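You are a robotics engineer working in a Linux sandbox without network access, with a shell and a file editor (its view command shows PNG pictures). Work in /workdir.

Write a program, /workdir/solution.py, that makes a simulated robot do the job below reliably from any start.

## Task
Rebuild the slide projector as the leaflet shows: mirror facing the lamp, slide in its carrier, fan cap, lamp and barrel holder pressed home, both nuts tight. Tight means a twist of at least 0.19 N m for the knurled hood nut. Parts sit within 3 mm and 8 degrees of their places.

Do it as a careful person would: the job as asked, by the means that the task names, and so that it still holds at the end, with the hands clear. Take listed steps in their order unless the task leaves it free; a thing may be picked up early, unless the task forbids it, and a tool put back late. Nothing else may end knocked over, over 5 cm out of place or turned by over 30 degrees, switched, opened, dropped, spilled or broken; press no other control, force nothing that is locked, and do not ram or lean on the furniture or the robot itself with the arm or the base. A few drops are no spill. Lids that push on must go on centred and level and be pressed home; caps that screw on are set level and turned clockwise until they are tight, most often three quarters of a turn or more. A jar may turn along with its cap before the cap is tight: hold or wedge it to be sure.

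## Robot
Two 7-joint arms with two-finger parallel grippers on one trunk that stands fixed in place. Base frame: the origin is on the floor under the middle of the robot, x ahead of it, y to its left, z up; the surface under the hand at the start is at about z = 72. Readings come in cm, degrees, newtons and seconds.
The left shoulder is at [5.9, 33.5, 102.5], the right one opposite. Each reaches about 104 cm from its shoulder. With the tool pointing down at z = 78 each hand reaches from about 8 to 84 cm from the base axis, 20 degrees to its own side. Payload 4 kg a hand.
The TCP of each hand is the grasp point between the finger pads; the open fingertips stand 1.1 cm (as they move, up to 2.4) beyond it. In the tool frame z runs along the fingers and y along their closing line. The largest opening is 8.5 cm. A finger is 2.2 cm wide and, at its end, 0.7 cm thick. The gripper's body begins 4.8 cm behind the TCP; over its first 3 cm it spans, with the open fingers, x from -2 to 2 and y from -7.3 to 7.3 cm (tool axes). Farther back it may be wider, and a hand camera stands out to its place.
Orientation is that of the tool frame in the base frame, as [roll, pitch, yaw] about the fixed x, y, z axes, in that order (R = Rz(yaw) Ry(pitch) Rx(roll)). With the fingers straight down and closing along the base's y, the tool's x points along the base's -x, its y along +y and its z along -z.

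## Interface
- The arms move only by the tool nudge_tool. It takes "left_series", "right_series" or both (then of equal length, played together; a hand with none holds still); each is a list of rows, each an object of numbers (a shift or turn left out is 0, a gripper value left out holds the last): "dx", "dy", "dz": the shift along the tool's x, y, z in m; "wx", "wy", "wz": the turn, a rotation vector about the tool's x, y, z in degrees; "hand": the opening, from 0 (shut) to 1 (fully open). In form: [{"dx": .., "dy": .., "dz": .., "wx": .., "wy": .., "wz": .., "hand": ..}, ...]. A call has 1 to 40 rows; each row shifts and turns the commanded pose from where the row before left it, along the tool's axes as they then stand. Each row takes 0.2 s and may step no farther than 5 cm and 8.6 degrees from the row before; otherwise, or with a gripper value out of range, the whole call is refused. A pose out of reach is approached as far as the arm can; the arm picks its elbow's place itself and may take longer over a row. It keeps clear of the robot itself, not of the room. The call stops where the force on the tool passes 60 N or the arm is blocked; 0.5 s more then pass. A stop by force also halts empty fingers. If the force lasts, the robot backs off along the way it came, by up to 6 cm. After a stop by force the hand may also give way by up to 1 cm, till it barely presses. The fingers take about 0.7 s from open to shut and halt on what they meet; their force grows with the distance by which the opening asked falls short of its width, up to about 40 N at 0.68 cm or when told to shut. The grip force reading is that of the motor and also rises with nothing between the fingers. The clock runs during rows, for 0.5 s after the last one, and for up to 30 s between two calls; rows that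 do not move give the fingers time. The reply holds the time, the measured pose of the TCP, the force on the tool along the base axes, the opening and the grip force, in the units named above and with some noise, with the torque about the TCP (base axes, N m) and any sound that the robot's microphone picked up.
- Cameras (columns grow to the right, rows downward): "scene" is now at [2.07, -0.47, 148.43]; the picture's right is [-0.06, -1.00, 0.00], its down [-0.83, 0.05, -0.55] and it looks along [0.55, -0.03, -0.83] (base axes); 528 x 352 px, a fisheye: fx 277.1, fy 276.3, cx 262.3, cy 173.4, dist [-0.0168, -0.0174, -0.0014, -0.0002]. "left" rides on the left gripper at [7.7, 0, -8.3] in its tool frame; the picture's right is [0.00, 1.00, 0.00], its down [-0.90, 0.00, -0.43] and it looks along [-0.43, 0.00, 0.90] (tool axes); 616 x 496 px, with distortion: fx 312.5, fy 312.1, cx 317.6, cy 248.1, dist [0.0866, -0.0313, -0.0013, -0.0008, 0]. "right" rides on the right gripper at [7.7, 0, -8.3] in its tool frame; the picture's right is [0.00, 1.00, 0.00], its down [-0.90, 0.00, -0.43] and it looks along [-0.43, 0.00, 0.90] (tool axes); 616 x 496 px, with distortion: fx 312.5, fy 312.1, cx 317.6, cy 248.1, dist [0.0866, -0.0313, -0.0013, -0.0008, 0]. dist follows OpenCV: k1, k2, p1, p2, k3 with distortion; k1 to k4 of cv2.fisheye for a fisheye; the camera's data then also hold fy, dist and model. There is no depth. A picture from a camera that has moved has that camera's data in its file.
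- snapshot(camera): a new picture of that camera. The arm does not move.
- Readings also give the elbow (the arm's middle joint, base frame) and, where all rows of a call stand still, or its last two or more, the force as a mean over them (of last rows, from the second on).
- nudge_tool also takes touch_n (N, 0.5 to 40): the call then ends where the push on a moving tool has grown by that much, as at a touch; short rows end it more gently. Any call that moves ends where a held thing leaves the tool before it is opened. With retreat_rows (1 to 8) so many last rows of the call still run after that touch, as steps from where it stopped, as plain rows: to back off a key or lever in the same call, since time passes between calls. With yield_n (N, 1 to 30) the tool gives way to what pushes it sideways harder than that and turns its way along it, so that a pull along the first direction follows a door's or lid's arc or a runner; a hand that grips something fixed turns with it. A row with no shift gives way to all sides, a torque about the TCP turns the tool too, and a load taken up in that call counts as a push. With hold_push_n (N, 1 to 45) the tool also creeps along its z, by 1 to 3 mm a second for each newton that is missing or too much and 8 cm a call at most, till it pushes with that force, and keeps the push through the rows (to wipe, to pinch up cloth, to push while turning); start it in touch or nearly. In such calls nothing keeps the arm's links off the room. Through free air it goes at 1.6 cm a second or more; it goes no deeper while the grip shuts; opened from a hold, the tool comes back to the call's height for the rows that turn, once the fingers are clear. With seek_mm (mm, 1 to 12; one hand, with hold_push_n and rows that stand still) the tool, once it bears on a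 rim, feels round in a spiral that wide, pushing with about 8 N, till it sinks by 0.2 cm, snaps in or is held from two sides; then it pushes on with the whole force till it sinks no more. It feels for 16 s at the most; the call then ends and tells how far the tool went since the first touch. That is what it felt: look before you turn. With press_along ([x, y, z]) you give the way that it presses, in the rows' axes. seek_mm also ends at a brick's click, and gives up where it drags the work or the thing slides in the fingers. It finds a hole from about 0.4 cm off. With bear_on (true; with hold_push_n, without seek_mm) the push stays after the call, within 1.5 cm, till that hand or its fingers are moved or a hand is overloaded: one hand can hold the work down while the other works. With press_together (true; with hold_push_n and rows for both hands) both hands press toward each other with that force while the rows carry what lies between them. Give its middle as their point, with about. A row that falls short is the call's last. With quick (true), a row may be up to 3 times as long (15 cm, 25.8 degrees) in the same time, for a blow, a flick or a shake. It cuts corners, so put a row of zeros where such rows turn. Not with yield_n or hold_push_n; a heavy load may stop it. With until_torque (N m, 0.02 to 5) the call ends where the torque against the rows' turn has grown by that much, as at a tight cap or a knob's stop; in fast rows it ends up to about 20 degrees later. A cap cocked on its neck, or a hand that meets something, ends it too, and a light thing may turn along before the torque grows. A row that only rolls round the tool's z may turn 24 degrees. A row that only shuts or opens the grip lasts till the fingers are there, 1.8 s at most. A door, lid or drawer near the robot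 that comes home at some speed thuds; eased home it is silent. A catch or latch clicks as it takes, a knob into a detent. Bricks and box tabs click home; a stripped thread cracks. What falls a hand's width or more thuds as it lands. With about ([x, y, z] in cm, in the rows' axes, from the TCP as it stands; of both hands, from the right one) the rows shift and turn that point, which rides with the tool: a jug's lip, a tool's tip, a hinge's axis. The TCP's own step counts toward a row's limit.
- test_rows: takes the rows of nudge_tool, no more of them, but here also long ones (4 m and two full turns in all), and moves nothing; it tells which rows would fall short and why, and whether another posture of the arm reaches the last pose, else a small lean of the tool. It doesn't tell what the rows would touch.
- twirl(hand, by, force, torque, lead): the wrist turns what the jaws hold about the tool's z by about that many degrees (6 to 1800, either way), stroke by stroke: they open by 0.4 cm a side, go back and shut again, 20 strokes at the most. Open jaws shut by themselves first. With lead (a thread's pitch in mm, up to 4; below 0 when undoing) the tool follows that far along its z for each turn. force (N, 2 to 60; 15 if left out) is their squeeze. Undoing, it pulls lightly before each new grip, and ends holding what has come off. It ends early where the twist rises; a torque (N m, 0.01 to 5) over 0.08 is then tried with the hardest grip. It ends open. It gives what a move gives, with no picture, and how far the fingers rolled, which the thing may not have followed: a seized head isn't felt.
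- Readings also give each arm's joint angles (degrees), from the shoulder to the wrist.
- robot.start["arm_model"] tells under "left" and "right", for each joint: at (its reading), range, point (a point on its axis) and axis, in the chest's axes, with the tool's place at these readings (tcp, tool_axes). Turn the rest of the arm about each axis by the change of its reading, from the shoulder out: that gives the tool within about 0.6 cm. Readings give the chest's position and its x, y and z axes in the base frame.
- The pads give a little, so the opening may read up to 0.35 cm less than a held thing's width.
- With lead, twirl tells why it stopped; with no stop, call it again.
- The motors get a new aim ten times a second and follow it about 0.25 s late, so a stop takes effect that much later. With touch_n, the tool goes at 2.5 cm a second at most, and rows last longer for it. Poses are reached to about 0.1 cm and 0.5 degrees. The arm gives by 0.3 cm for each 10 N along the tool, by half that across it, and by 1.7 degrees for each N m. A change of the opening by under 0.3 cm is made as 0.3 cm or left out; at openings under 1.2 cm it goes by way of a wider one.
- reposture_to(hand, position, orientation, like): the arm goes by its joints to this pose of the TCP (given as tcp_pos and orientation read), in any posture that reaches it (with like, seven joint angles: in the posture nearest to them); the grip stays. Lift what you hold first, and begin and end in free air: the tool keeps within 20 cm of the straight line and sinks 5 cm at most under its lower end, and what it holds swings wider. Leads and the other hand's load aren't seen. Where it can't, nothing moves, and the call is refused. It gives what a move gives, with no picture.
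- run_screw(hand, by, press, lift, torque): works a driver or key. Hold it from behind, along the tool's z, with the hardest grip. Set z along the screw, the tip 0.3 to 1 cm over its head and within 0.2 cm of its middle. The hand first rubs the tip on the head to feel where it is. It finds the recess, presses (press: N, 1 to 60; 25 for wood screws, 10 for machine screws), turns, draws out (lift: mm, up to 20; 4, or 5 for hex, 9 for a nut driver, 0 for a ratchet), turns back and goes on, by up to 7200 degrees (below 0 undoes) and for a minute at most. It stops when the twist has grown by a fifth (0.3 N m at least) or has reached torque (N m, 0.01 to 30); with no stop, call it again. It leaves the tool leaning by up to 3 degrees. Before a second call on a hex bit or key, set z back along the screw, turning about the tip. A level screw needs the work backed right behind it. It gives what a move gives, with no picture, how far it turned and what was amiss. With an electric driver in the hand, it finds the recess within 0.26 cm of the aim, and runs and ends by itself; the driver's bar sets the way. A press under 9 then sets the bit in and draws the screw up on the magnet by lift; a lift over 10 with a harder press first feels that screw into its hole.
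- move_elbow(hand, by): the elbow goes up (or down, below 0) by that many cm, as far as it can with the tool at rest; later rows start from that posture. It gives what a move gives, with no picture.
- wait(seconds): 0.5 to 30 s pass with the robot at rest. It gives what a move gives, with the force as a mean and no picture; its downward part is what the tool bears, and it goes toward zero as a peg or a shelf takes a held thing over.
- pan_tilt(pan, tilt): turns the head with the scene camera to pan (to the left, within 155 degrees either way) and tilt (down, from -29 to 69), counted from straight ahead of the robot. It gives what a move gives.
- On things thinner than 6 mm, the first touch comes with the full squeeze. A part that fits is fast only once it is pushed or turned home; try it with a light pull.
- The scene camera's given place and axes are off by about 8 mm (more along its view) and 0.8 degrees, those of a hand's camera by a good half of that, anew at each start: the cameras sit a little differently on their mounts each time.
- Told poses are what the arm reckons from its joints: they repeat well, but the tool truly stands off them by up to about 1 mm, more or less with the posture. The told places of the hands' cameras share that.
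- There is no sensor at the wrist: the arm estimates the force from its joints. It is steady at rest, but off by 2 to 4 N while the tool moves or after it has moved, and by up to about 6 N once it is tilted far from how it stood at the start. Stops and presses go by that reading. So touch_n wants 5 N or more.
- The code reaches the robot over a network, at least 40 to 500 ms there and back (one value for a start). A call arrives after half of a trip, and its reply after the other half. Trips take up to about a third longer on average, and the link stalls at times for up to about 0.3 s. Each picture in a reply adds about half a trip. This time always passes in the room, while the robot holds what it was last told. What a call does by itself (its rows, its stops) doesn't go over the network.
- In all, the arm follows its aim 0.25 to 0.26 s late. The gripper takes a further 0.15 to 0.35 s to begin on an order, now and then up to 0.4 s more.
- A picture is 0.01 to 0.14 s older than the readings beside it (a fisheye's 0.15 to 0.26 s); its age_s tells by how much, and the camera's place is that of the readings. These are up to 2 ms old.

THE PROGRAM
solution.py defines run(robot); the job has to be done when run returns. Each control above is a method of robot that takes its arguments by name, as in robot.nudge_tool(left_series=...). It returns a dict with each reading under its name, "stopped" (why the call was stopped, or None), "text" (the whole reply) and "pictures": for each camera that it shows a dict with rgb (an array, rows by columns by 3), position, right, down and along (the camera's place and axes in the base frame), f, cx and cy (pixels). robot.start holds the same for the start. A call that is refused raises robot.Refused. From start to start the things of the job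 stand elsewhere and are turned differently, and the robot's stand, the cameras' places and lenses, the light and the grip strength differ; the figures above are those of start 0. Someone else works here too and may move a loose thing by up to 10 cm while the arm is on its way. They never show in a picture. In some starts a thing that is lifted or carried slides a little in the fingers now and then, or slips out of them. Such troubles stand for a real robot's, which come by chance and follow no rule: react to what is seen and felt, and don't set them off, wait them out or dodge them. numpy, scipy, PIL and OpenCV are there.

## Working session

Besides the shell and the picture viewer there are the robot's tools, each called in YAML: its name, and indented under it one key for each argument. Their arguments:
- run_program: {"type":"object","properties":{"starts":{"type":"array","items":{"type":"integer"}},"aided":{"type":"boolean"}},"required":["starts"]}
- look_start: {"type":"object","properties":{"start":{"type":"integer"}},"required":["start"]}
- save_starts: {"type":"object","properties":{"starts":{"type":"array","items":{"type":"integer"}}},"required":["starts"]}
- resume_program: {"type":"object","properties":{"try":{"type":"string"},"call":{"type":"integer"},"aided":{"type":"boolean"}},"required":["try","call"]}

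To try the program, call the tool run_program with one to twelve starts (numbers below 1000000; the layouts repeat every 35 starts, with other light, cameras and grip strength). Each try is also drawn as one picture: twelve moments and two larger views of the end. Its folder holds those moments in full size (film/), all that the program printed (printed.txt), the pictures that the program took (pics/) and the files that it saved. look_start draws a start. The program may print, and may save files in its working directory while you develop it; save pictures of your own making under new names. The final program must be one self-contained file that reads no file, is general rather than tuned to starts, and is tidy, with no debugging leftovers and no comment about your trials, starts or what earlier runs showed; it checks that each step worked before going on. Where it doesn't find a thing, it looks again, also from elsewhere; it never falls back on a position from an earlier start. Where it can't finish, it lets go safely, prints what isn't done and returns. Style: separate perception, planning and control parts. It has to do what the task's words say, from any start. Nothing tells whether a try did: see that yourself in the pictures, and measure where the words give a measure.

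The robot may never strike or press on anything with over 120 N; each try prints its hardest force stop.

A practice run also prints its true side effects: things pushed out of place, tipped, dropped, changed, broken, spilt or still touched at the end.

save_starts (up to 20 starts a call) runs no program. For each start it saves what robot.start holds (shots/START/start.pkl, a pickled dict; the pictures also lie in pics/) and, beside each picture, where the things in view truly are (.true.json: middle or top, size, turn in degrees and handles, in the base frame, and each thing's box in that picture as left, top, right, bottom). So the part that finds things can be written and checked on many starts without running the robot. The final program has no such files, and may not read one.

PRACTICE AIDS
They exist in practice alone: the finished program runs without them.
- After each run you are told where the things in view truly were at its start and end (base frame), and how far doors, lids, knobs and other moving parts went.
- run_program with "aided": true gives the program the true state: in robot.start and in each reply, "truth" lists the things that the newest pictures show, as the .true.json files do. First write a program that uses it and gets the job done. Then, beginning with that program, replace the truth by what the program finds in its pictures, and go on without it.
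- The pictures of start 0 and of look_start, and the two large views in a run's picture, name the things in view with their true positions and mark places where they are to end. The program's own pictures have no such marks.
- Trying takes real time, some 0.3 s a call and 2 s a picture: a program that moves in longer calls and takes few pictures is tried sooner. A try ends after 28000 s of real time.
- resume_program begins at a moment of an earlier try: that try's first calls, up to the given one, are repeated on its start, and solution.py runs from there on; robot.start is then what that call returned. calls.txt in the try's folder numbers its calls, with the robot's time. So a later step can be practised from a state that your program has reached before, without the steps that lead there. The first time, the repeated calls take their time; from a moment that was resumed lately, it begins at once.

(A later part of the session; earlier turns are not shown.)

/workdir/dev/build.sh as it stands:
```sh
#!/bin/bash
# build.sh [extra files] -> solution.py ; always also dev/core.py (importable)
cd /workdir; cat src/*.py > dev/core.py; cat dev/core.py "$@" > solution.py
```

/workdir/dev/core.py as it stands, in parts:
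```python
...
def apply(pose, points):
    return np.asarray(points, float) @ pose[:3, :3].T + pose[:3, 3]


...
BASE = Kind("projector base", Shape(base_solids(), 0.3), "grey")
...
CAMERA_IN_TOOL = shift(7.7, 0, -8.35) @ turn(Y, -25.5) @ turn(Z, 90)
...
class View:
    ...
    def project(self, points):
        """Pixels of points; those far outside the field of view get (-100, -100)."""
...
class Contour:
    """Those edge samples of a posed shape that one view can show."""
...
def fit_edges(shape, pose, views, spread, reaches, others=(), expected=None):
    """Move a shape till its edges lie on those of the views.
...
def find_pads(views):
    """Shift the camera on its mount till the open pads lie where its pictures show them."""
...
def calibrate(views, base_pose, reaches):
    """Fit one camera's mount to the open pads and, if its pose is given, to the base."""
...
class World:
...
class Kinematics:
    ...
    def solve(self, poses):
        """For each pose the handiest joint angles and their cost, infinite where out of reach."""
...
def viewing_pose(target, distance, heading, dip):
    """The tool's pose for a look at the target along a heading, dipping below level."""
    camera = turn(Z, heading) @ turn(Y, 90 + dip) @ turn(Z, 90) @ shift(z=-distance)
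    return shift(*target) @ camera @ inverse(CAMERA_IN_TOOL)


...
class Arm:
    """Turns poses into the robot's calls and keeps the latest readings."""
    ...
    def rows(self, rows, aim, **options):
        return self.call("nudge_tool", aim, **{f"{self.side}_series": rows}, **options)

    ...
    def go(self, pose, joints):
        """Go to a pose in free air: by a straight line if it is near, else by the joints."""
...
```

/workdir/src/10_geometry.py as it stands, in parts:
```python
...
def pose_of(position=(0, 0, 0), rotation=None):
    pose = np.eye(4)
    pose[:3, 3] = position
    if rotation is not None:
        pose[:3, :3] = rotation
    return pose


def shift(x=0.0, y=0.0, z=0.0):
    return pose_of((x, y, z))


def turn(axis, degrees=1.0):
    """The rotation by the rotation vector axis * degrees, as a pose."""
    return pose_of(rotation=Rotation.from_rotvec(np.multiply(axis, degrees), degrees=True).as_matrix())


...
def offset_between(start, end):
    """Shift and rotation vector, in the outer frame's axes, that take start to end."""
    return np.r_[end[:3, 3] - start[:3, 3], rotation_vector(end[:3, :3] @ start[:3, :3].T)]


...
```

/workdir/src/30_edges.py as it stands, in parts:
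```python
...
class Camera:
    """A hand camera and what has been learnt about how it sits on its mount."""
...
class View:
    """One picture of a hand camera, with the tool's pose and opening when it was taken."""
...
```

View /workdir/dev/m.png

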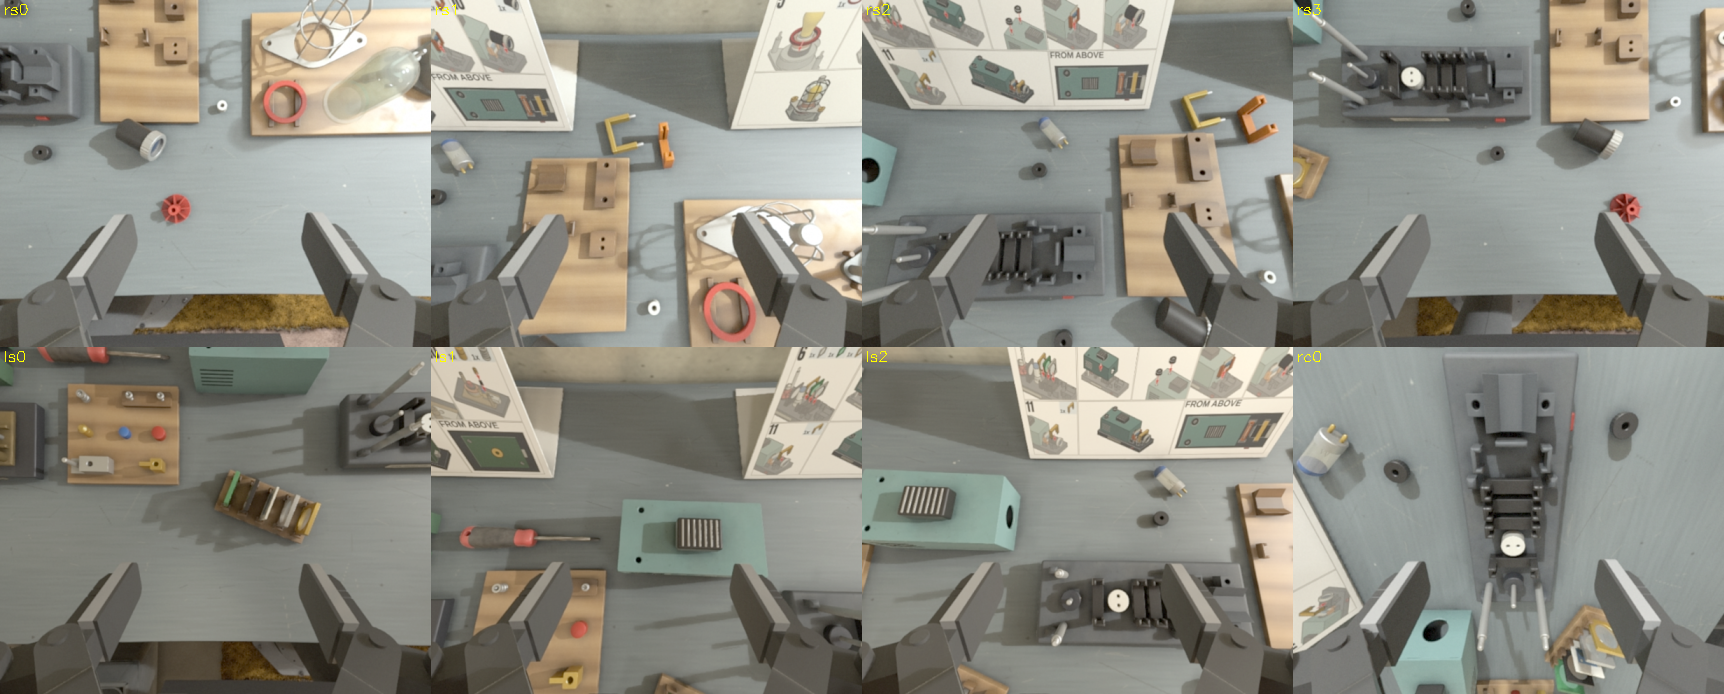

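```bash
cd /workdir/dev; cat > t.py <<'E'
from dimfit import *
np.set_printoptions(suppress=True,linewidth=150)
for f in sorted(glob.glob('../runs/007_start0/left*.pkl')+glob.glob('../runs/007_start0/base_1?.pkl')+glob.glob('../runs/007_start0/far*.pkl')+glob.glob('../runs/008_start0/l*.pkl')):
    p=pickle.load(open(f,'rb'));d=p['last'];h='left' if f.split('/')[-1][0]=='l' else 'right'
    T=pose_of(d[h+'_tcp_pos'],Rotation.from_euler('xyz',d[h+'_orientation'],degrees=True).as_matrix())
    v=View(p,Camera(),8.5);o=offset_between(T,v.tool)
    print(f[8:11],f.split('/')[-1],o.round(2),'tool',(o[:3]@T[:3,:3]).round(2),T[:3,3].round(0))
for i in range(35):
    s=pickle.load(open(f'../shots/{i}/start.pkl','rb'));r=[]
    for h in('left','right'):
        T=pose_of(s[h+'_tcp_pos'],Rotation.from_euler('xyz',s[h+'_orientation'],degrees=True).as_matrix())
        r+=list(offset_between(T,View(s['pictures'][h],Camera(),8.5).tool)[:3])
    if i<12 or max(np.abs(r))>.25: print(i,np.round(r,2),s['left_tcp_pos'])
E
python3 t.py
```

```text
007 base_10.pkl [-0.05  0.01  0.    0.07  0.03  0.01] tool [ 0.03  0.04 -0.01] [53. -8. 84.]
007 base_11.pkl [-0.05 -0.02  0.01  0.04  0.03 -0.  ] tool [ 0.01 -0.05 -0.02] [ 53. -14.  83.]
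007 base_12.pkl [-0.04 -0.01 -0.01  0.03  0.05  0.01] tool [ 0.02 -0.04  0.01] [51. -3. 87.]
007 base_13.pkl [-0.06 -0.02 -0.02  0.05  0.05 -0.02] tool [-0.02 -0.06  0.02] [ 54. -10.  90.]
007 base_14.pkl [-0.05  0.04 -0.01 -0.02  0.01 -0.02] tool [-0.01 -0.07  0.01] [ 54. -11.  90.]
007 base_15.pkl [-0.05  0.03 -0.05 -0.02  0.04 -0.02] tool [-0.06 -0.03  0.04] [ 53. -14.  87.]
007 base_16.pkl [-0.06  0.03 -0.01 -0.02  0.03 -0.02] tool [-0.06 -0.03  0.  ] [54. -6. 90.]
007 base_17.pkl [-0.07  0.   -0.02  0.04  0.03 -0.05] tool [ 0.   -0.07  0.02] [ 54. -10.  90.]
007 far_0.pkl [-0.03  0.   -0.04  0.    0.07  0.04] tool [0.02 0.   0.05] [ 69. -14.  82.]
007 far_1.pkl [-0.01  0.04 -0.01 -0.02  0.   -0.01] tool [0.02 0.04 0.  ] [ 64. -14.  83.]
007 far_2.pkl [-0.03  0.03 -0.02 -0.05  0.07  0.01] tool [0.01 0.04 0.01] [ 66. -15.  82.]
007 far_3.pkl [-0.03  0.   -0.01 -0.03  0.03 -0.04] tool [ 0.03 -0.02  0.  ] [ 66. -13.  82.]
007 left_0.pkl [ 0.02 -0.03 -0.15  0.07  0.05  0.03] tool [-0.08 -0.03  0.13] [46. 26. 84.]
007 left_1.pkl [ 0.03 -0.02 -0.12 -0.01  0.05 -0.03] tool [-0.    0.01  0.12] [41. 28. 85.]
007 left_2.pkl [ 0.01  0.02 -0.13 -0.05  0.05  0.02] tool [0.01 0.   0.14] [41. 24. 85.]
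007 left_3.pkl [ 0.05 -0.02 -0.14  0.01  0.08 -0.03] tool [0.01 0.   0.15] [39. 27. 85.]
007 left_4.pkl [ 0.04 -0.   -0.14 -0.01  0.04 -0.01] tool [ 0.   -0.04  0.14] [43. 25. 86.]
007 left_5.pkl [ 0.03 -0.   -0.14 -0.04  0.06 -0.07] tool [-0.02 -0.    0.14] [73. 29. 92.]
007 left_6.pkl [ 0.06 -0.04 -0.12 -0.    0.07  0.04] tool [-0.01 -0.01  0.14] [67. 34. 91.]
007 left_7.pkl [ 0.04  0.01 -0.17  0.01  0.05  0.03] tool [ 0.04 -0.02  0.17] [68. 23. 91.]
007 left_8.pkl [ 0.05  0.   -0.13  0.05  0.01  0.02] tool [0.01 0.   0.14] [67. 29. 90.]
008 l0.pkl [ 0.02 -0.02 -0.15 -0.06  0.03  0.04] tool [-0.06 -0.02  0.14] [44. 55. 99.]
008 l1.pkl [ 0.04  0.   -0.14  0.06  0.02 -0.01] tool [-0.05  0.    0.13] [62. 55. 99.]
008 l2.pkl [ 0.06 -0.02 -0.04 -0.02 -0.03 -0.04] tool [-0.06 -0.02  0.04] [70. 28. 99.]
008 l3.pkl [ 0.04 -0.04 -0.12  0.03  0.03 -0.05] tool [-0.07 -0.04  0.1 ] [44. 28. 99.]
008 l4.pkl [ 0.   -0.02 -0.12  0.    0.07 -0.04] tool [-0.04 -0.02  0.12] [44. -0. 99.]
0 [-0.01 -0.03 -0.14 -0.06  0.03  0.  ] [49.67, 22.1, 103.98]
1 [ 0.04  0.05 -0.17 -0.01 -0.1  -0.01] [44.79, 30.79, 107.78]
2 [ 0.01  0.01 -0.16  0.04 -0.04 -0.01] [51.01, 18.76, 103.52]
3 [-0.01 -0.01 -0.15  0.05  0.1  -0.02] [50.6, 39.3, 107.1]
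4 [ 0.   -0.   -0.21 -0.06  0.02  0.  ] [51.14, 36.29, 98.35]
5 [ 0.04 -0.   -0.17 -0.04  0.   -0.  ] [55.32, 39.35, 99.52]
6 [ 0.03  0.01 -0.14 -0.04  0.01 -0.02] [42.38, 17.82, 106.72]
7 [ 0.04 -0.01 -0.18 -0.04  0.06 -0.  ] [50.61, 36.99, 99.94]
8 [ 0.33 -0.03 -0.72 -0.08  0.    0.02] [49.26, 22.98, 105.46]
9 [ 0.    0.   -0.18  0.09  0.03  0.03] [47.49, 26.45, 107.23]
10 [-0.12  0.03 -0.23  0.08 -0.    0.02] [46.54, 42.07, 106.34]
11 [ 0.01 -0.05 -0.21 -0.04  0.1   0.01] [42.54, 17.44, 106.75]
29 [ 0.   -0.05 -0.18  0.16  0.06 -0.32] [49.3, 22.88, 105.24]
```

```bash
cd /workdir; cat > dev/e3.py <<'E'
import pickle,time
def run(robot):
    arms=[Arm(robot,s) for s in('right','left')];w=World()
    tr={t['name']:t for t in robot.start['truth']}
    def shot(a,T,name):
        q,c=a.kinematics.solve(T)
        if not np.isfinite(c[0]): print(name,'no ik');return
        ok=a.go(T,q[0])
        a.rows([{}],a.aim);o=robot.snapshot(camera=a.side);pickle.dump(dict(o['pictures'][a.side],truth=o.get('truth'),read=a.pose),open(name+'.pkl','wb'))
        if not ok: print(name,'short')
    bx,by=tr['projector base']['centre'][:2] if 'projector base' in tr else (59,-3)
    def park(a):
        T=shift(36,a.outward*50,102)@turn(X,180);a.go(T,a.kinematics.solve(T)[0][0])
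    park(arms[1])
    for a in arms:
        s=a.outward;n=a.side[0]
        for k,(x,y,d) in enumerate([(40,37,80),(70,37,97),(70,12,97),(40,12,80)]): shot(a,viewing_pose((x,s*y,72),38,180,d),f'{n}s{k}')
        for k,(h,d) in enumerate([(90,60),(180,75),(270,60)]): shot(a,viewing_pose((bx,by,76),27,h,d),f'{n}c{k}')
        if a is arms[0]: park(a)
E
dev/build.sh dev/e3.py
```

```text
(no output)
```

run_program:
  starts: [8,29,6,14,15,20]
  aided: true

```text
start 8: the program ran to its end; ended at 76 s after 44 calls; force stops 0; side effects: none; picture: runs/010_start8/film.png
truly, at the start (base frame, cm): lamp mirror middle [51.0, 27.4, 75.7], turned -75.0 degrees; brass-framed lens middle [53.4, 18.4, 75.7], turned -75.0 degrees; green heat filter middle [50.2, 30.4, 75.7], turned -75.0 degrees; steel-framed lens middle [52.6, 21.4, 75.7], turned -75.0 degrees; fan wheel middle [40.6, -6.3, 73.2], turned -153.0 degrees; slide carrier middle [39.9, -43.8, 74.3], turned 126.0 degrees; colour slide middle [51.8, 24.4, 75.7], turned -75.0 degrees; lens barrel middle [44.9, -19.6, 74.2], turned -126.0 degrees; lamp hood middle [68.0, 15.7, 76.9], turned 99.0 degrees; fan cap middle [36.3, -26.5, 72.6], turned 165.0 degrees; projector lamp middle [68.9, -5.3, 73.2], turned -168.0 degrees; barrel holder middle [50.4, -37.4, 73.4], turned -121.0 degrees; knurled hood nut middle [53.7, -23.9, 73.7], turned -124.0 degrees; knurled hood nut middle [73.5, -14.6, 72.7], turned -66.0 degrees; lens rack middle [51.8, 24.4, 73.3], turned -75.0 degrees; projector base middle [54.3, -3.3, 77.9], turned -90.0 degrees
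truly, at the end (base frame, cm): lamp mirror middle [51.0, 27.4, 75.7], turned -75.0 degrees; green heat filter middle [50.2, 30.4, 75.7], turned -75.0 degrees; steel-framed lens middle [52.6, 21.4, 75.7], turned -75.0 degrees; fan wheel middle [40.6, -6.3, 73.2], turned -153.0 degrees; slide carrier middle [39.9, -43.8, 74.3], turned 126.0 degrees; colour slide middle [51.8, 24.4, 75.7], turned -75.0 degrees; lens barrel middle [44.9, -19.6, 74.2], turned -126.0 degrees; lamp hood middle [68.0, 15.7, 76.9], turned 99.0 degrees; fan cap middle [36.3, -26.5, 72.6], turned 165.0 degrees; projector lamp middle [68.9, -5.3, 73.2], turned -168.0 degrees; barrel holder middle [50.4, -37.4, 73.4], turned -121.0 degrees; knurled hood nut middle [53.7, -23.9, 73.7], turned -124.0 degrees; knurled hood nut middle [73.5, -14.6, 72.7], turned -66.0 degrees; projector base middle [54.3, -3.3, 77.9], turned -90.0 degrees; lens rack middle [51.8, 24.4, 73.3], turned -75.0 degrees; glass globe middle [51.2, -61.0, 78.8], turned -90.0 degrees

start 29: the program ran to its end; ended at 67 s after 41 calls; force stops 0; side effects: none; picture: runs/010_start29/film.png
truly, at the start (base frame, cm): lamp mirror middle [51.7, 19.3, 75.7], turned -94.0 degrees; brass-framed lens middle [51.1, 10.0, 75.7], turned -94.0 degrees; green heat filter middle [51.9, 22.4, 75.7], turned -94.0 degrees; steel-framed lens middle [51.3, 13.1, 75.7], turned -94.0 degrees; fan wheel middle [72.0, -5.7, 73.2], turned 132.0 degrees; slide carrier middle [75.0, -34.4, 74.3], turned 165.0 degrees; colour slide middle [51.5, 16.2, 75.7], turned -94.0 degrees; lens barrel middle [49.6, -33.3, 75.0], turned 175.0 degrees; lamp hood middle [71.9, 18.2, 76.9], turned 166.0 degrees; fan cap middle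 [41.0, 1.7, 72.6], turned -133.0 degrees; projector lamp middle [43.3, -20.9, 73.2], turned 2.0 degrees; barrel holder middle [49.3, -50.6, 72.7], turned -24.0 degrees; knurled hood nut middle [69.4, -21.8, 72.7], turned 60.0 degrees; knurled hood nut middle [39.6, -16.2, 72.7], turned -94.0 degrees; projector base middle [54.3, -13.2, 77.9], turned -90.0 degrees; lock lever middle [49.0, 32.4, 74.1], turned -90.0 degrees
truly, at the end (base frame, cm): lamp mirror middle [51.7, 19.3, 75.7], turned -94.0 degrees; brass-framed lens middle [51.1, 10.0, 75.7], turned -94.0 degrees; green heat filter middle [51.9, 22.4, 75.7], turned -94.0 degrees; steel-framed lens middle [51.3, 13.1, 75.7], turned -94.0 degrees; fan wheel middle [72.0, -5.7, 73.2], turned 132.0 degrees; slide carrier middle [75.0, -34.4, 74.3], turned 165.0 degrees; colour slide middle [51.5, 16.2, 75.7], turned -94.0 degrees; lens barrel middle [49.6, -33.3, 75.0], turned 175.0 degrees; lamp hood middle [71.9, 18.2, 76.9], turned 166.0 degrees; fan cap middle [41.0, 1.7, 72.6], turned -133.0 degrees; projector lamp middle [43.3, -20.9, 73.2], turned 2.0 degrees; barrel holder middle [49.3, -50.6, 72.7], turned -24.0 degrees; knurled hood nut middle [69.4, -21.8, 72.7], turned 60.0 degrees; knurled hood nut middle [39.6, -16.2, 72.7], turned -94.0 degrees; projector base middle [54.3, -13.2, 77.9], turned -90.0 degrees; lens rack middle [51.5, 16.2, 73.3], turned -94.0 degrees
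lc0 no ik

start 6: the program ran to its end; ended at 66 s after 41 calls; force stops 0; side effects: none; picture: runs/010_start6/film.png
truly, at the start (base frame, cm): lamp mirror middle [56.4, 20.4, 75.7], turned -83.0 degrees; brass-framed lens middle [57.5, 11.2, 75.7], turned -83.0 degrees; green heat filter middle [56.0, 23.5, 75.7], turned -83.0 degrees; steel-framed lens middle [57.1, 14.3, 75.7], turned -83.0 degrees; fan wheel middle [76.2, -18.4, 73.2], turned -82.0 degrees; slide carrier middle [53.9, -0.7, 74.3], turned 151.0 degrees; colour slide middle [56.8, 17.4, 75.7], turned -83.0 degrees; lens barrel middle [78.2, -5.9, 74.2], turned -39.0 degrees; lamp hood middle [92.5, 20.8, 76.9], turned -15.0 degrees; fan cap middle [50.9, -33.3, 72.6], turned 163.0 degrees; projector lamp middle [54.8, -40.0, 73.2], turned 150.0 degrees; barrel holder middle [69.8, -47.3, 72.7], turned -110.0 degrees; knurled hood nut middle [72.3, -41.6, 73.7], turned -69.0 degrees; lens rack middle [56.8, 17.4, 73.3], turned -83.0 degrees; projector base middle [64.3, -8.2, 77.9], turned -90.0 degrees; projector parts board middle [71.7, -34.1, 73.4], turned -89.0 degrees
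truly, at the end (base frame, cm): lamp mirror middle [56.4, 20.4, 75.7], turned -83.0 degrees; green heat filter middle [56.0, 23.5, 75.7], turned -83.0 degrees; fan wheel middle [76.2, -18.4, 73.2], turned -82.0 degrees; slide carrier middle [53.9, -0.7, 74.3], turned 151.0 degrees; lens barrel middle [78.2, -5.9, 74.2], turned -39.0 degrees; lamp hood middle [92.5, 20.8, 76.9], turned -15.0 degrees; fan cap middle [50.9, -33.3, 72.6], turned 163.0 degrees; projector lamp middle [54.8, -40.0, 73.2], turned 150.0 degrees; barrel holder middle [69.8, -47.3, 72.7], turned -110.0 degrees; knurled hood nut middle [72.3, -41.6, 73.7], turned -69.0 degrees; projector base middle [64.3, -8.2, 77.9], turned -90.0 degrees; lens rack middle [56.8, 17.4, 73.3], turned -83.0 degrees; projector leaflet middle [97.5, -9.6, 85.3], turned -91.0 degrees; projector parts board middle [71.7, -34.1, 73.4], turned -89.0 degrees; glass globe middle [61.2, -66.0, 78.8], turned -90.0 degrees; globe gasket middle [61.2, -56.2, 74.2], turned -90.0 degrees
lc0 no ik

start 14: the program ran to its end; ended at 89 s after 44 calls; force stops 0; side effects: none; picture: runs/010_start14/film.png
truly, at the start (base frame, cm): lamp mirror middle [51.2, 19.7, 75.7], turned -96.0 degrees; brass-framed lens middle [50.1, 10.5, 75.7], turned -96.0 degrees; green heat filter middle [51.5, 22.8, 75.7], turned -96.0 degrees; steel-framed lens middle [50.5, 13.5, 75.7], turned -96.0 degrees; fan wheel middle [66.6, -1.6, 73.2], turned -39.0 degrees; slide carrier middle [68.8, -48.5, 72.7], turned 22.0 degrees; colour slide middle [50.8, 16.6, 75.7], turned -96.0 degrees; lens barrel middle [79.8, -37.1, 74.2], turned -171.0 degrees; lamp hood middle [75.0, 18.9, 76.9], turned -177.0 degrees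; fan cap middle [42.1, -9.2, 72.6], turned 12.0 degrees; projector lamp middle [40.8, -26.9, 73.2], turned -131.0 degrees; barrel holder middle [66.7, -17.2, 72.7], turned -56.0 degrees; knurled hood nut middle [63.3, -30.4, 73.7], turned -132.0 degrees; knurled hood nut middle [52.0, -29.8, 73.7], turned 69.0 degrees; projector base middle [54.3, -8.2, 77.9], turned -90.0 degrees; projector parts board middle [58.7, -35.6, 73.4], turned -93.0 degrees
truly, at the end (base frame, cm): lamp mirror middle [51.2, 19.7, 75.7], turned -96.0 degrees; brass-framed lens middle [50.1, 10.5, 75.7], turned -96.0 degrees; green heat filter middle [51.5, 22.8, 75.7], turned -96.0 degrees; steel-framed lens middle [50.5, 13.5, 75.7], turned -96.0 degrees; fan wheel middle [66.6, -1.6, 73.2], turned -39.0 degrees; slide carrier middle [68.8, -48.5, 72.7], turned 22.0 degrees; colour slide middle [50.8, 16.6, 75.7], turned -96.0 degrees; lens barrel middle [79.8, -37.1, 74.2], turned -171.0 degrees; lamp hood middle [75.0, 18.9, 76.9], turned -177.0 degrees; fan cap middle [42.1, -9.2, 72.6], turned 12.0 degrees; projector lamp middle [40.8, -26.9, 73.2], turned -131.0 degrees; barrel holder middle [66.7, -17.2, 72.7], turned -56.0 degrees; knurled hood nut middle [63.3, -30.4, 73.7], turned -132.0 degrees; knurled hood nut middle [52.0, -29.8, 73.7], turned 69.0 degrees; projector base middle [54.3, -8.2, 77.9], turned -90.0 degrees; lens rack middle [50.8, 16.6, 73.3], turned -96.0 degrees

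start 15: the program ran to its end; ended at 107 s after 44 calls; force stops 0; side effects: none; picture: runs/010_start15/film.png
truly, at the start (base frame, cm): lamp mirror middle [51.9, 31.1, 75.7], turned -71.0 degrees; brass-framed lens middle [55.0, 22.3, 75.7], turned -71.0 degrees; green heat filter middle [50.9, 34.0, 75.7], turned -71.0 degrees; steel-framed lens middle [53.9, 25.3, 75.7], turned -71.0 degrees; fan wheel middle [70.9, -4.6, 73.2], turned 49.0 degrees; slide carrier middle [64.4, -3.4, 74.3], turned -15.0 degrees; colour slide middle [52.9, 28.2, 75.7], turned -71.0 degrees; lens barrel middle [69.6, -15.4, 74.2], turned -8.0 degrees; lamp hood middle [77.6, 21.0, 76.9], turned 59.0 degrees; fan cap middle [58.7, -42.2, 72.6], turned 15.0 degrees; projector lamp middle [65.0, -42.7, 73.2], turned 29.0 degrees; barrel holder middle [71.3, -29.7, 75.7], turned 81.0 degrees; knurled hood nut middle [41.7, 1.6, 72.7], turned 169.0 degrees; knurled hood nut middle [37.3, -35.6, 72.7], turned 2.0 degrees; lock lever middle [49.0, 42.3, 74.1], turned -90.0 degrees; post cap middle [54.5, 41.5, 73.6], turned -90.0 degrees
truly, at the end (base frame, cm): lamp mirror middle [51.9, 31.1, 75.7], turned -71.0 degrees; green heat filter middle [50.9, 34.0, 75.7], turned -71.0 degrees; fan wheel middle [70.9, -4.6, 73.2], turned 49.0 degrees; slide carrier middle [64.4, -3.4, 74.3], turned -15.0 degrees; lens barrel middle [69.6, -15.4, 74.2], turned -8.0 degrees; lamp hood middle [77.6, 21.0, 76.9], turned 59.0 degrees; fan cap middle [58.7, -42.2, 72.6], turned 15.0 degrees; projector lamp middle [65.0, -42.7, 73.2], turned 29.0 degrees; barrel holder middle [71.3, -29.7, 75.7], turned 81.0 degrees; knurled hood nut middle [41.7, 1.6, 72.7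], turned 169.0 degrees; knurled hood nut middle [37.3, -35.6, 72.7], turned 2.0 degrees; projector base middle [54.3, -3.3, 77.9], turned -90.0 degrees; glass globe middle [51.2, -61.0, 78.8], turned -90.0 degrees; globe gasket middle [51.2, -51.2, 74.2], turned -90.0 degrees; lens rack middle [52.9, 28.2, 73.3], turned -71.0 degrees; projector leaflet middle [87.3, -12.3, 85.3], turned -91.0 degrees

start 20: the program ran to its end; ended at 93 s after 44 calls; force stops 0; side effects: none; picture: runs/010_start20/film.png
truly, at the start (base frame, cm): lamp mirror middle [44.2, 27.0, 75.7], turned -67.0 degrees; brass-framed lens middle [47.8, 18.4, 75.7], turned -67.0 degrees; green heat filter middle [43.0, 29.8, 75.7], turned -67.0 degrees; steel-framed lens middle [46.6, 21.2, 75.7], turned -67.0 degrees; fan wheel middle [34.7, -3.8, 73.2], turned 3.0 degrees; slide carrier middle [65.2, 0.8, 74.3], turned 2.0 degrees; colour slide middle [45.4, 24.1, 75.7], turned -67.0 degrees; lens barrel middle [64.6, -40.4, 74.2], turned -30.0 degrees; lamp hood middle [68.9, 18.0, 76.9], turned -89.0 degrees; fan cap middle [36.6, -26.2, 72.6], turned 75.0 degrees; projector lamp middle [52.1, -38.3, 73.8], turned -55.0 degrees; barrel holder middle [42.4, -38.8, 72.7], turned 35.0 degrees; knurled hood nut middle [67.9, -8.7, 72.7], turned 160.0 degrees; knurled hood nut middle [40.9, -9.3, 72.7], turned -84.0 degrees; lens rack middle [45.4, 24.1, 73.3], turned -67.0 degrees; projector base middle [54.3, -3.2, 77.9], turned -90.0 degrees
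truly, at the end (base frame, cm): lamp mirror middle [44.2, 27.0, 75.7], turned -67.0 degrees; green heat filter middle [43.0, 29.8, 75.7], turned -67.0 degrees; fan wheel middle [34.7, -3.8, 73.2], turned 3.0 degrees; slide carrier middle [65.2, 0.8, 74.3], turned 2.0 degrees; lens barrel middle [64.6, -40.4, 74.2], turned -30.0 degrees; lamp hood middle [68.9, 18.0, 76.9], turned -89.0 degrees; fan cap middle [36.6, -26.2, 72.6], turned 75.0 degrees; projector lamp middle [52.1, -38.3, 73.8], turned -55.0 degrees; barrel holder middle [42.4, -38.8, 72.7], turned 35.0 degrees; knurled hood nut middle [67.9, -8.7, 72.7], turned 160.0 degrees; knurled hood nut middle [40.9, -9.3, 72.7], turned -84.0 degrees; projector base middle [54.3, -3.2, 77.9], turned -90.0 degrees; glass globe middle [51.2, -61.0, 78.8], turned -90.0 degrees; lens rack middle [45.4, 24.1, 73.3], turned -67.0 degrees; globe gasket middle [51.2, -51.2, 74.2], turned -90.0 degrees; projector leaflet middle [86.3, -6.2, 85.3], turned -91.0 degrees
```

```bash
ls /workdir/runs
```

```text
002_start1
004_start0
005_start0
006_start0
007_start0
008_start0
009_start9
010_start14
010_start15
010_start20
010_start29
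010_start6
010_start8
```

```bash
cd /workdir
cat > dev/sv.py <<'E'
import pickle,glob,sys,time,os
from core import *
np.set_printoptions(suppress=True,linewidth=170)
def load(run):
    out={};truth={}
    for h in 'rl':
        cam=Camera();V=[]
        for f in sorted(glob.glob(f'/workdir/runs/{run}/{h}[sc][0-9].pkl')):
            p=pickle.load(open(f,'rb'));v=View(p,cam,8.51);v.name=f[-7:-4];v.read=p.get('read');V.append(v)
            for t in p['truth']:
                L=truth.setdefault(t['name'],[])
                if not any(np.allclose(t['centre'],u['centre'],atol=.3) for u in L): L.append(t)
        out[h]=V
    return out,truth
RUNS=['009_start9']+[f'010_start{i}' for i in (8,29,6,14,15,20)]
def overlay(v,items,scale=2,crop=None,pad=15):
    im=(255*(v.rgb[...,::-1]/255.)**.7).astype(np.uint8)
    px=np.vstack([v.project(apply(T,Contour(v,s,T,[v.fingers]).points)) for s,T in items]+[np.zeros((0,2))])
    lo,hi=np.zeros(2,int),v.size
    if crop:
        c=np.vstack([v.project(apply(T,s.corners)) for s,T in items]);c=c[c[:,0]>-99]
        if len(c):
            lo=np.clip(c.min(0)-pad,0,v.size-20).astype(int);hi=np.clip(c.max(0)+pad,lo+20,v.size).astype(int)
        scale=crop/max(hi-lo)
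    im=cv2.resize(im[lo[1]:hi[1],lo[0]:hi[0]],None,fx=scale,fy=scale,interpolation=cv2.INTER_CUBIC)
    for q in (px-lo+.5)*scale-.5: cv2.circle(im,(int(round(q[0]*8)),int(round(q[1]*8))),5,(0,255,0),-1,cv2.LINE_AA,3)
    return im
def sheet(ims,cols,f='/workdir/dev/m.png'):
    H=max(i.shape[0] for i in ims);W=max(i.shape[1] for i in ims)
    ims=[cv2.copyMakeBorder(i,0,H-i.shape[0],0,W-i.shape[1],0) for i in ims]
    while len(ims)%cols: ims.append(np.zeros_like(ims[0]))
    cv2.imwrite(f,np.vstack([np.hstack(ims[i:i+cols]) for i in range(0,len(ims),cols)]))
E
cat > dev/t.py <<'E'
from sv import *
for run in RUNS:
    D,tr=load(run);c=tr['projector base'][0]['centre']
    for h,V in D.items():
        t=time.time();find_pads([v for v in V if v.name[1]=='s']);m0=offset_between(CAMERA_IN_TOOL,V[0].camera.mount)
        T=shift(c[0]+.15,c[1],72)@turn(Z,-90)
        f=fit_edges(BASE.shape,T,V,(1,1,1,.1,.1,3),(12,10,8,6,4,3))
        T=calibrate(V,f.pose,(4,3,2,2,2));m=offset_between(CAMERA_IN_TOOL,V[0].camera.mount)
        off=np.mean([v.tool[:3,3]-v.read[:3,3] for v in V],0) if V[0].read is not None else np.zeros(3)
        per=[offset_between(T,fit_edges(BASE.shape,T,[v],(1,1,1,.1,.1,3),(3,2,2)).pose)[:3] for v in V if v.name[1]=='c']
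        print(run[4:],h,m0.round(2),(m-m0).round(2),'base',(T[:3,3]-(c[0]+.15,c[1],72)).round(2),'off',off.round(2),'per',np.abs(per).max(0).round(2),round(f.support,2),round(time.time()-t,1))
E
cd dev; python3 t.py
```

```text
start9 r [-0.38  0.09  0.35  0.21 -0.21 -0.39] [-0.05 -0.02  0.02 -0.47  0.4   0.21] base [0.12 0.03 0.03] off [0. 0. 0.] per [0.02 0.02 0.05] 0.38 1.5
start9 l [-0.01  0.16  0.04  0.39  0.22 -0.27] [ 0.01  0.    0.01 -0.03 -0.06  0.04] base [ 0.1   0.02 -0.15] off [0. 0. 0.] per [0.02 0.04 0.04] 0.62 1.3
start8 r [ 0.18  0.44 -0.09  0.14 -0.04 -0.7 ] [-0.01 -0.03 -0.01 -0.08  0.08 -0.12] base [0.01 0.18 0.01] off [-0.07 -0.01 -0.01] per [0.02 0.02 0.02] 0.67 1.1
start8 l [ 0.14  0.15 -1.1  -0.49 -0.01 -0.32] [-0.05 -0.01 -0.05 -0.08  0.36  0.04] base [ 0.15  0.07 -0.56] off [ 0.02 -0.02 -0.77] per [0.03 0.21 0.2 ] 0.43 1.1
start29 r [ 0.2  -0.06 -1.08  0.18  0.   -0.17] [-0.04 -0.02 -0.04 -0.06  0.32 -0.08] base [ 0.07  0.02 -0.28] off [-0.02  0.08 -0.34] per [0.02 0.11 0.1 ] 0.52 1.3
start29 l [ 0.29  0.36 -0.45 -0.16  0.13 -0.08] [ 0.01  0.    0.01 -0.06 -0.04  0.07] base [ 0.01 -0.06 -0.13] off [ 0.01 -0.03 -0.16] per [0.01 0.01 0.02] 0.6 0.8
start6 r [ 0.35 -0.49  0.2   0.23  0.05  0.19] [ 0.   -0.03  0.01 -0.11 -0.04 -0.12] base [-0.07 -0.01 -0.03] off [-0.07  0.02 -0.  ] per [0.01 0.02 0.04] 0.56 1.1
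start6 l [ 0.14  0.56 -0.51  0.04 -0.14 -0.25] [-0.01  0.   -0.01 -0.01  0.11  0.02] base [ 0.    0.01 -0.15] off [ 0.02 -0.02 -0.14] per [0.01 0.02 0.03] 0.71 0.8
start14 r [-0.15  0.22 -0.1  -0.4   0.27  0.07] [-0.01 -0.01 -0.01 -0.09  0.05 -0.01] base [-0.03  0.11 -0.  ] off [-0.04  0.03 -0.01] per [0.01 0.01 0.05] 0.61 1.1
start14 l [ 0.09 -0.18 -0.05 -0.12 -0.3  -0.35] [-0.    0.   -0.01 -0.06  0.04  0.07] base [-0.03 -0.06 -0.14] off [-0.   -0.02 -0.15] per [0.01 0.01 0.02] 0.67 1.0
start15 r [-0.01 -0.44  0.6   0.28 -0.28 -0.56] [-0.   -0.03 -0.   -0.08  0.01 -0.11] base [-0.02  0.17  0.01] off [-0.03  0.07  0.01] per [0.02 0.03 0.06] 0.63 1.1
start15 l [-0.06  0.28 -0.63  0.32  0.02 -0.34] [ 0.    0.   -0.   -0.01 -0.01  0.04] base [ 0.15  0.13 -0.17] off [ 0.   -0.04 -0.18] per [0.01 0.02 0.03] 0.7 1.1
start20 r [-0.38 -0.23 -0.2  -0.02  0.11  0.63] [-0.01 -0.01 -0.   -0.09  0.05 -0.02] base [ 0.   -0.08 -0.  ] off [-0.03 -0.07  0.01] per [0.01 0.01 0.02] 0.63 1.1
start20 l [-0.32 -0.22  0.26 -0.12  0.43 -0.5 ] [-0.01 -0.   -0.01 -0.01  0.1  -0.03] base [ 0.07  0.   -0.16] off [ 0.01  0.01 -0.15] per [0.01 0.04 0.03] 0.67 1.1
```

```bash
cd /workdir/dev; cat > t.py <<'E'
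from sv import *
for run in RUNS[1:5]:
  for mode in 'ab':
    D,tr=load(run);c=tr['projector base'][0]['centre']
    for h,V in D.items():
        offs=np.array([offset_between(v.read,v.tool) for v in V])
        if mode=='a' and run[9:] in('8','29') and (h=='l')==(run[9:]=='8'): print(offs.round(2))
        for v in V:
            if mode=='a': v.tool=v.read
            else: v.tool[:3,3]=v.read[:3,3]
        t=time.time();find_pads([v for v in V if v.name[1]=='s']);m0=offset_between(CAMERA_IN_TOOL,V[0].camera.mount)
        T=shift(c[0]+.15,c[1],72)@turn(Z,-90)
        f=fit_edges(BASE.shape,T,V,(1,1,1,.1,.1,3),(12,10,8,6,4,3))
        T=calibrate(V,f.pose,(4,3,2,2,2));m=offset_between(CAMERA_IN_TOOL,V[0].camera.mount)
        f=fit_edges(BASE.shape,T,V,(1,1,1,.1,.1,3),(3,))
        per=[offset_between(T,fit_edges(BASE.shape,T,[v],(1,1,1,.1,.1,3),(3,2,2)).pose)[:3] for v in V if v.name[1]=='c']
        print(run[4:],mode,h,(m-m0).round(2),'base',(T[:3,3]-(c[0]+.15,c[1],72)).round(2),'per',np.abs(per).max(0).round(2),round(f.support,2))
E
python3 t.py
```

```text
start8 a r [-0.02 -0.01 -0.02 -0.06  0.12  0.01] base [0.06 0.2  0.01] per [0.01 0.02 0.01] 0.69
[[ 0.01  0.3  -0.7  -0.03 -0.02 -0.08]
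 [-0.12 -0.02 -0.76 -0.03 -0.02 -0.07]
 [ 0.05 -0.33 -0.73  0.05 -0.1  -0.06]
 [-0.05 -0.02 -0.79 -0.01 -0.05 -0.1 ]
 [ 0.15 -0.03 -0.8   0.02 -0.04 -0.11]
 [ 0.16 -0.04 -0.79 -0.04 -0.08 -0.13]
 [-0.03  0.   -0.79 -0.02 -0.06 -0.08]]
start8 a l [ 0.   -0.03 -0.   -0.09 -0.01 -0.08] base [0.11 0.07 0.05] per [0.01 0.02 0.03] 0.67
start8 b r [-0.01 -0.03 -0.01 -0.08  0.07 -0.09] base [0.07 0.18 0.01] per [0.01 0.02 0.01] 0.69
start8 b l [ 0.   -0.03  0.   -0.06 -0.02 -0.13] base [0.12 0.07 0.05] per [0.02 0.01 0.04] 0.67
[[-0.    0.26 -0.32 -0.09  0.05 -0.06]
 [-0.11  0.06 -0.34 -0.02  0.01 -0.03]
 [-0.01 -0.13 -0.31  0.01  0.04 -0.04]
 [-0.06  0.09 -0.37 -0.03  0.02 -0.03]
 [ 0.07  0.07 -0.36 -0.06 -0.02 -0.01]
 [ 0.06  0.08 -0.33 -0.05 -0.05 -0.04]
 [-0.09  0.1  -0.37 -0.06 -0.03 -0.03]]
start29 a r [-0.01 -0.01 -0.01 -0.04  0.09 -0.01] base [ 0.07 -0.02 -0.02] per [0.   0.01 0.01] 0.7
start29 a l [ 0.01 -0.01  0.01 -0.09 -0.1  -0.  ] base [ 0.   -0.05  0.02] per [0.01 0.01 0.03] 0.62
start29 b r [-0.01 -0.01 -0.01 -0.03  0.05 -0.01] base [ 0.06 -0.04 -0.03] per [0.01 0.   0.01] 0.7
start29 b l [ 0.02 -0.01  0.02 -0.07 -0.16 -0.03] base [-0.01 -0.06  0.03] per [0.01 0.01 0.03] 0.62
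start6 a r [ 0.   -0.03  0.01 -0.1  -0.03 -0.09] base [ 0.04 -0.04 -0.04] per [0.02 0.02 0.03] 0.59
start6 a l [-0.01  0.01 -0.01  0.01  0.1   0.07] base [0.01 0.03 0.  ] per [0.01 0.04 0.05] 0.73
start6 b r [-0.   -0.02  0.   -0.09 -0.02 -0.08] base [ 0.02 -0.03 -0.03] per [0.01 0.01 0.03] 0.59
start6 b l [-0.01  0.   -0.01 -0.    0.1  -0.  ] base [-0.02  0.02 -0.03] per [0.   0.01 0.03] 0.74
start14 a r [-0.   -0.04 -0.01 -0.16  0.04 -0.09] base [0.05 0.05 0.01] per [0.03 0.03 0.04] 0.61
start14 a l [-0.   -0.02 -0.   -0.09 -0.   -0.03] base [-0.02 -0.06  0.03] per [0.01 0.02 0.02] 0.69
start14 b r [-0.01 -0.02 -0.01 -0.13  0.06 -0.01] base [0.02 0.06 0.  ] per [0.01 0.04 0.04] 0.62
start14 b l [-0.   -0.   -0.   -0.09  0.02  0.06] base [-0.04 -0.05  0.01] per [0.01 0.02 0.01] 0.69
```

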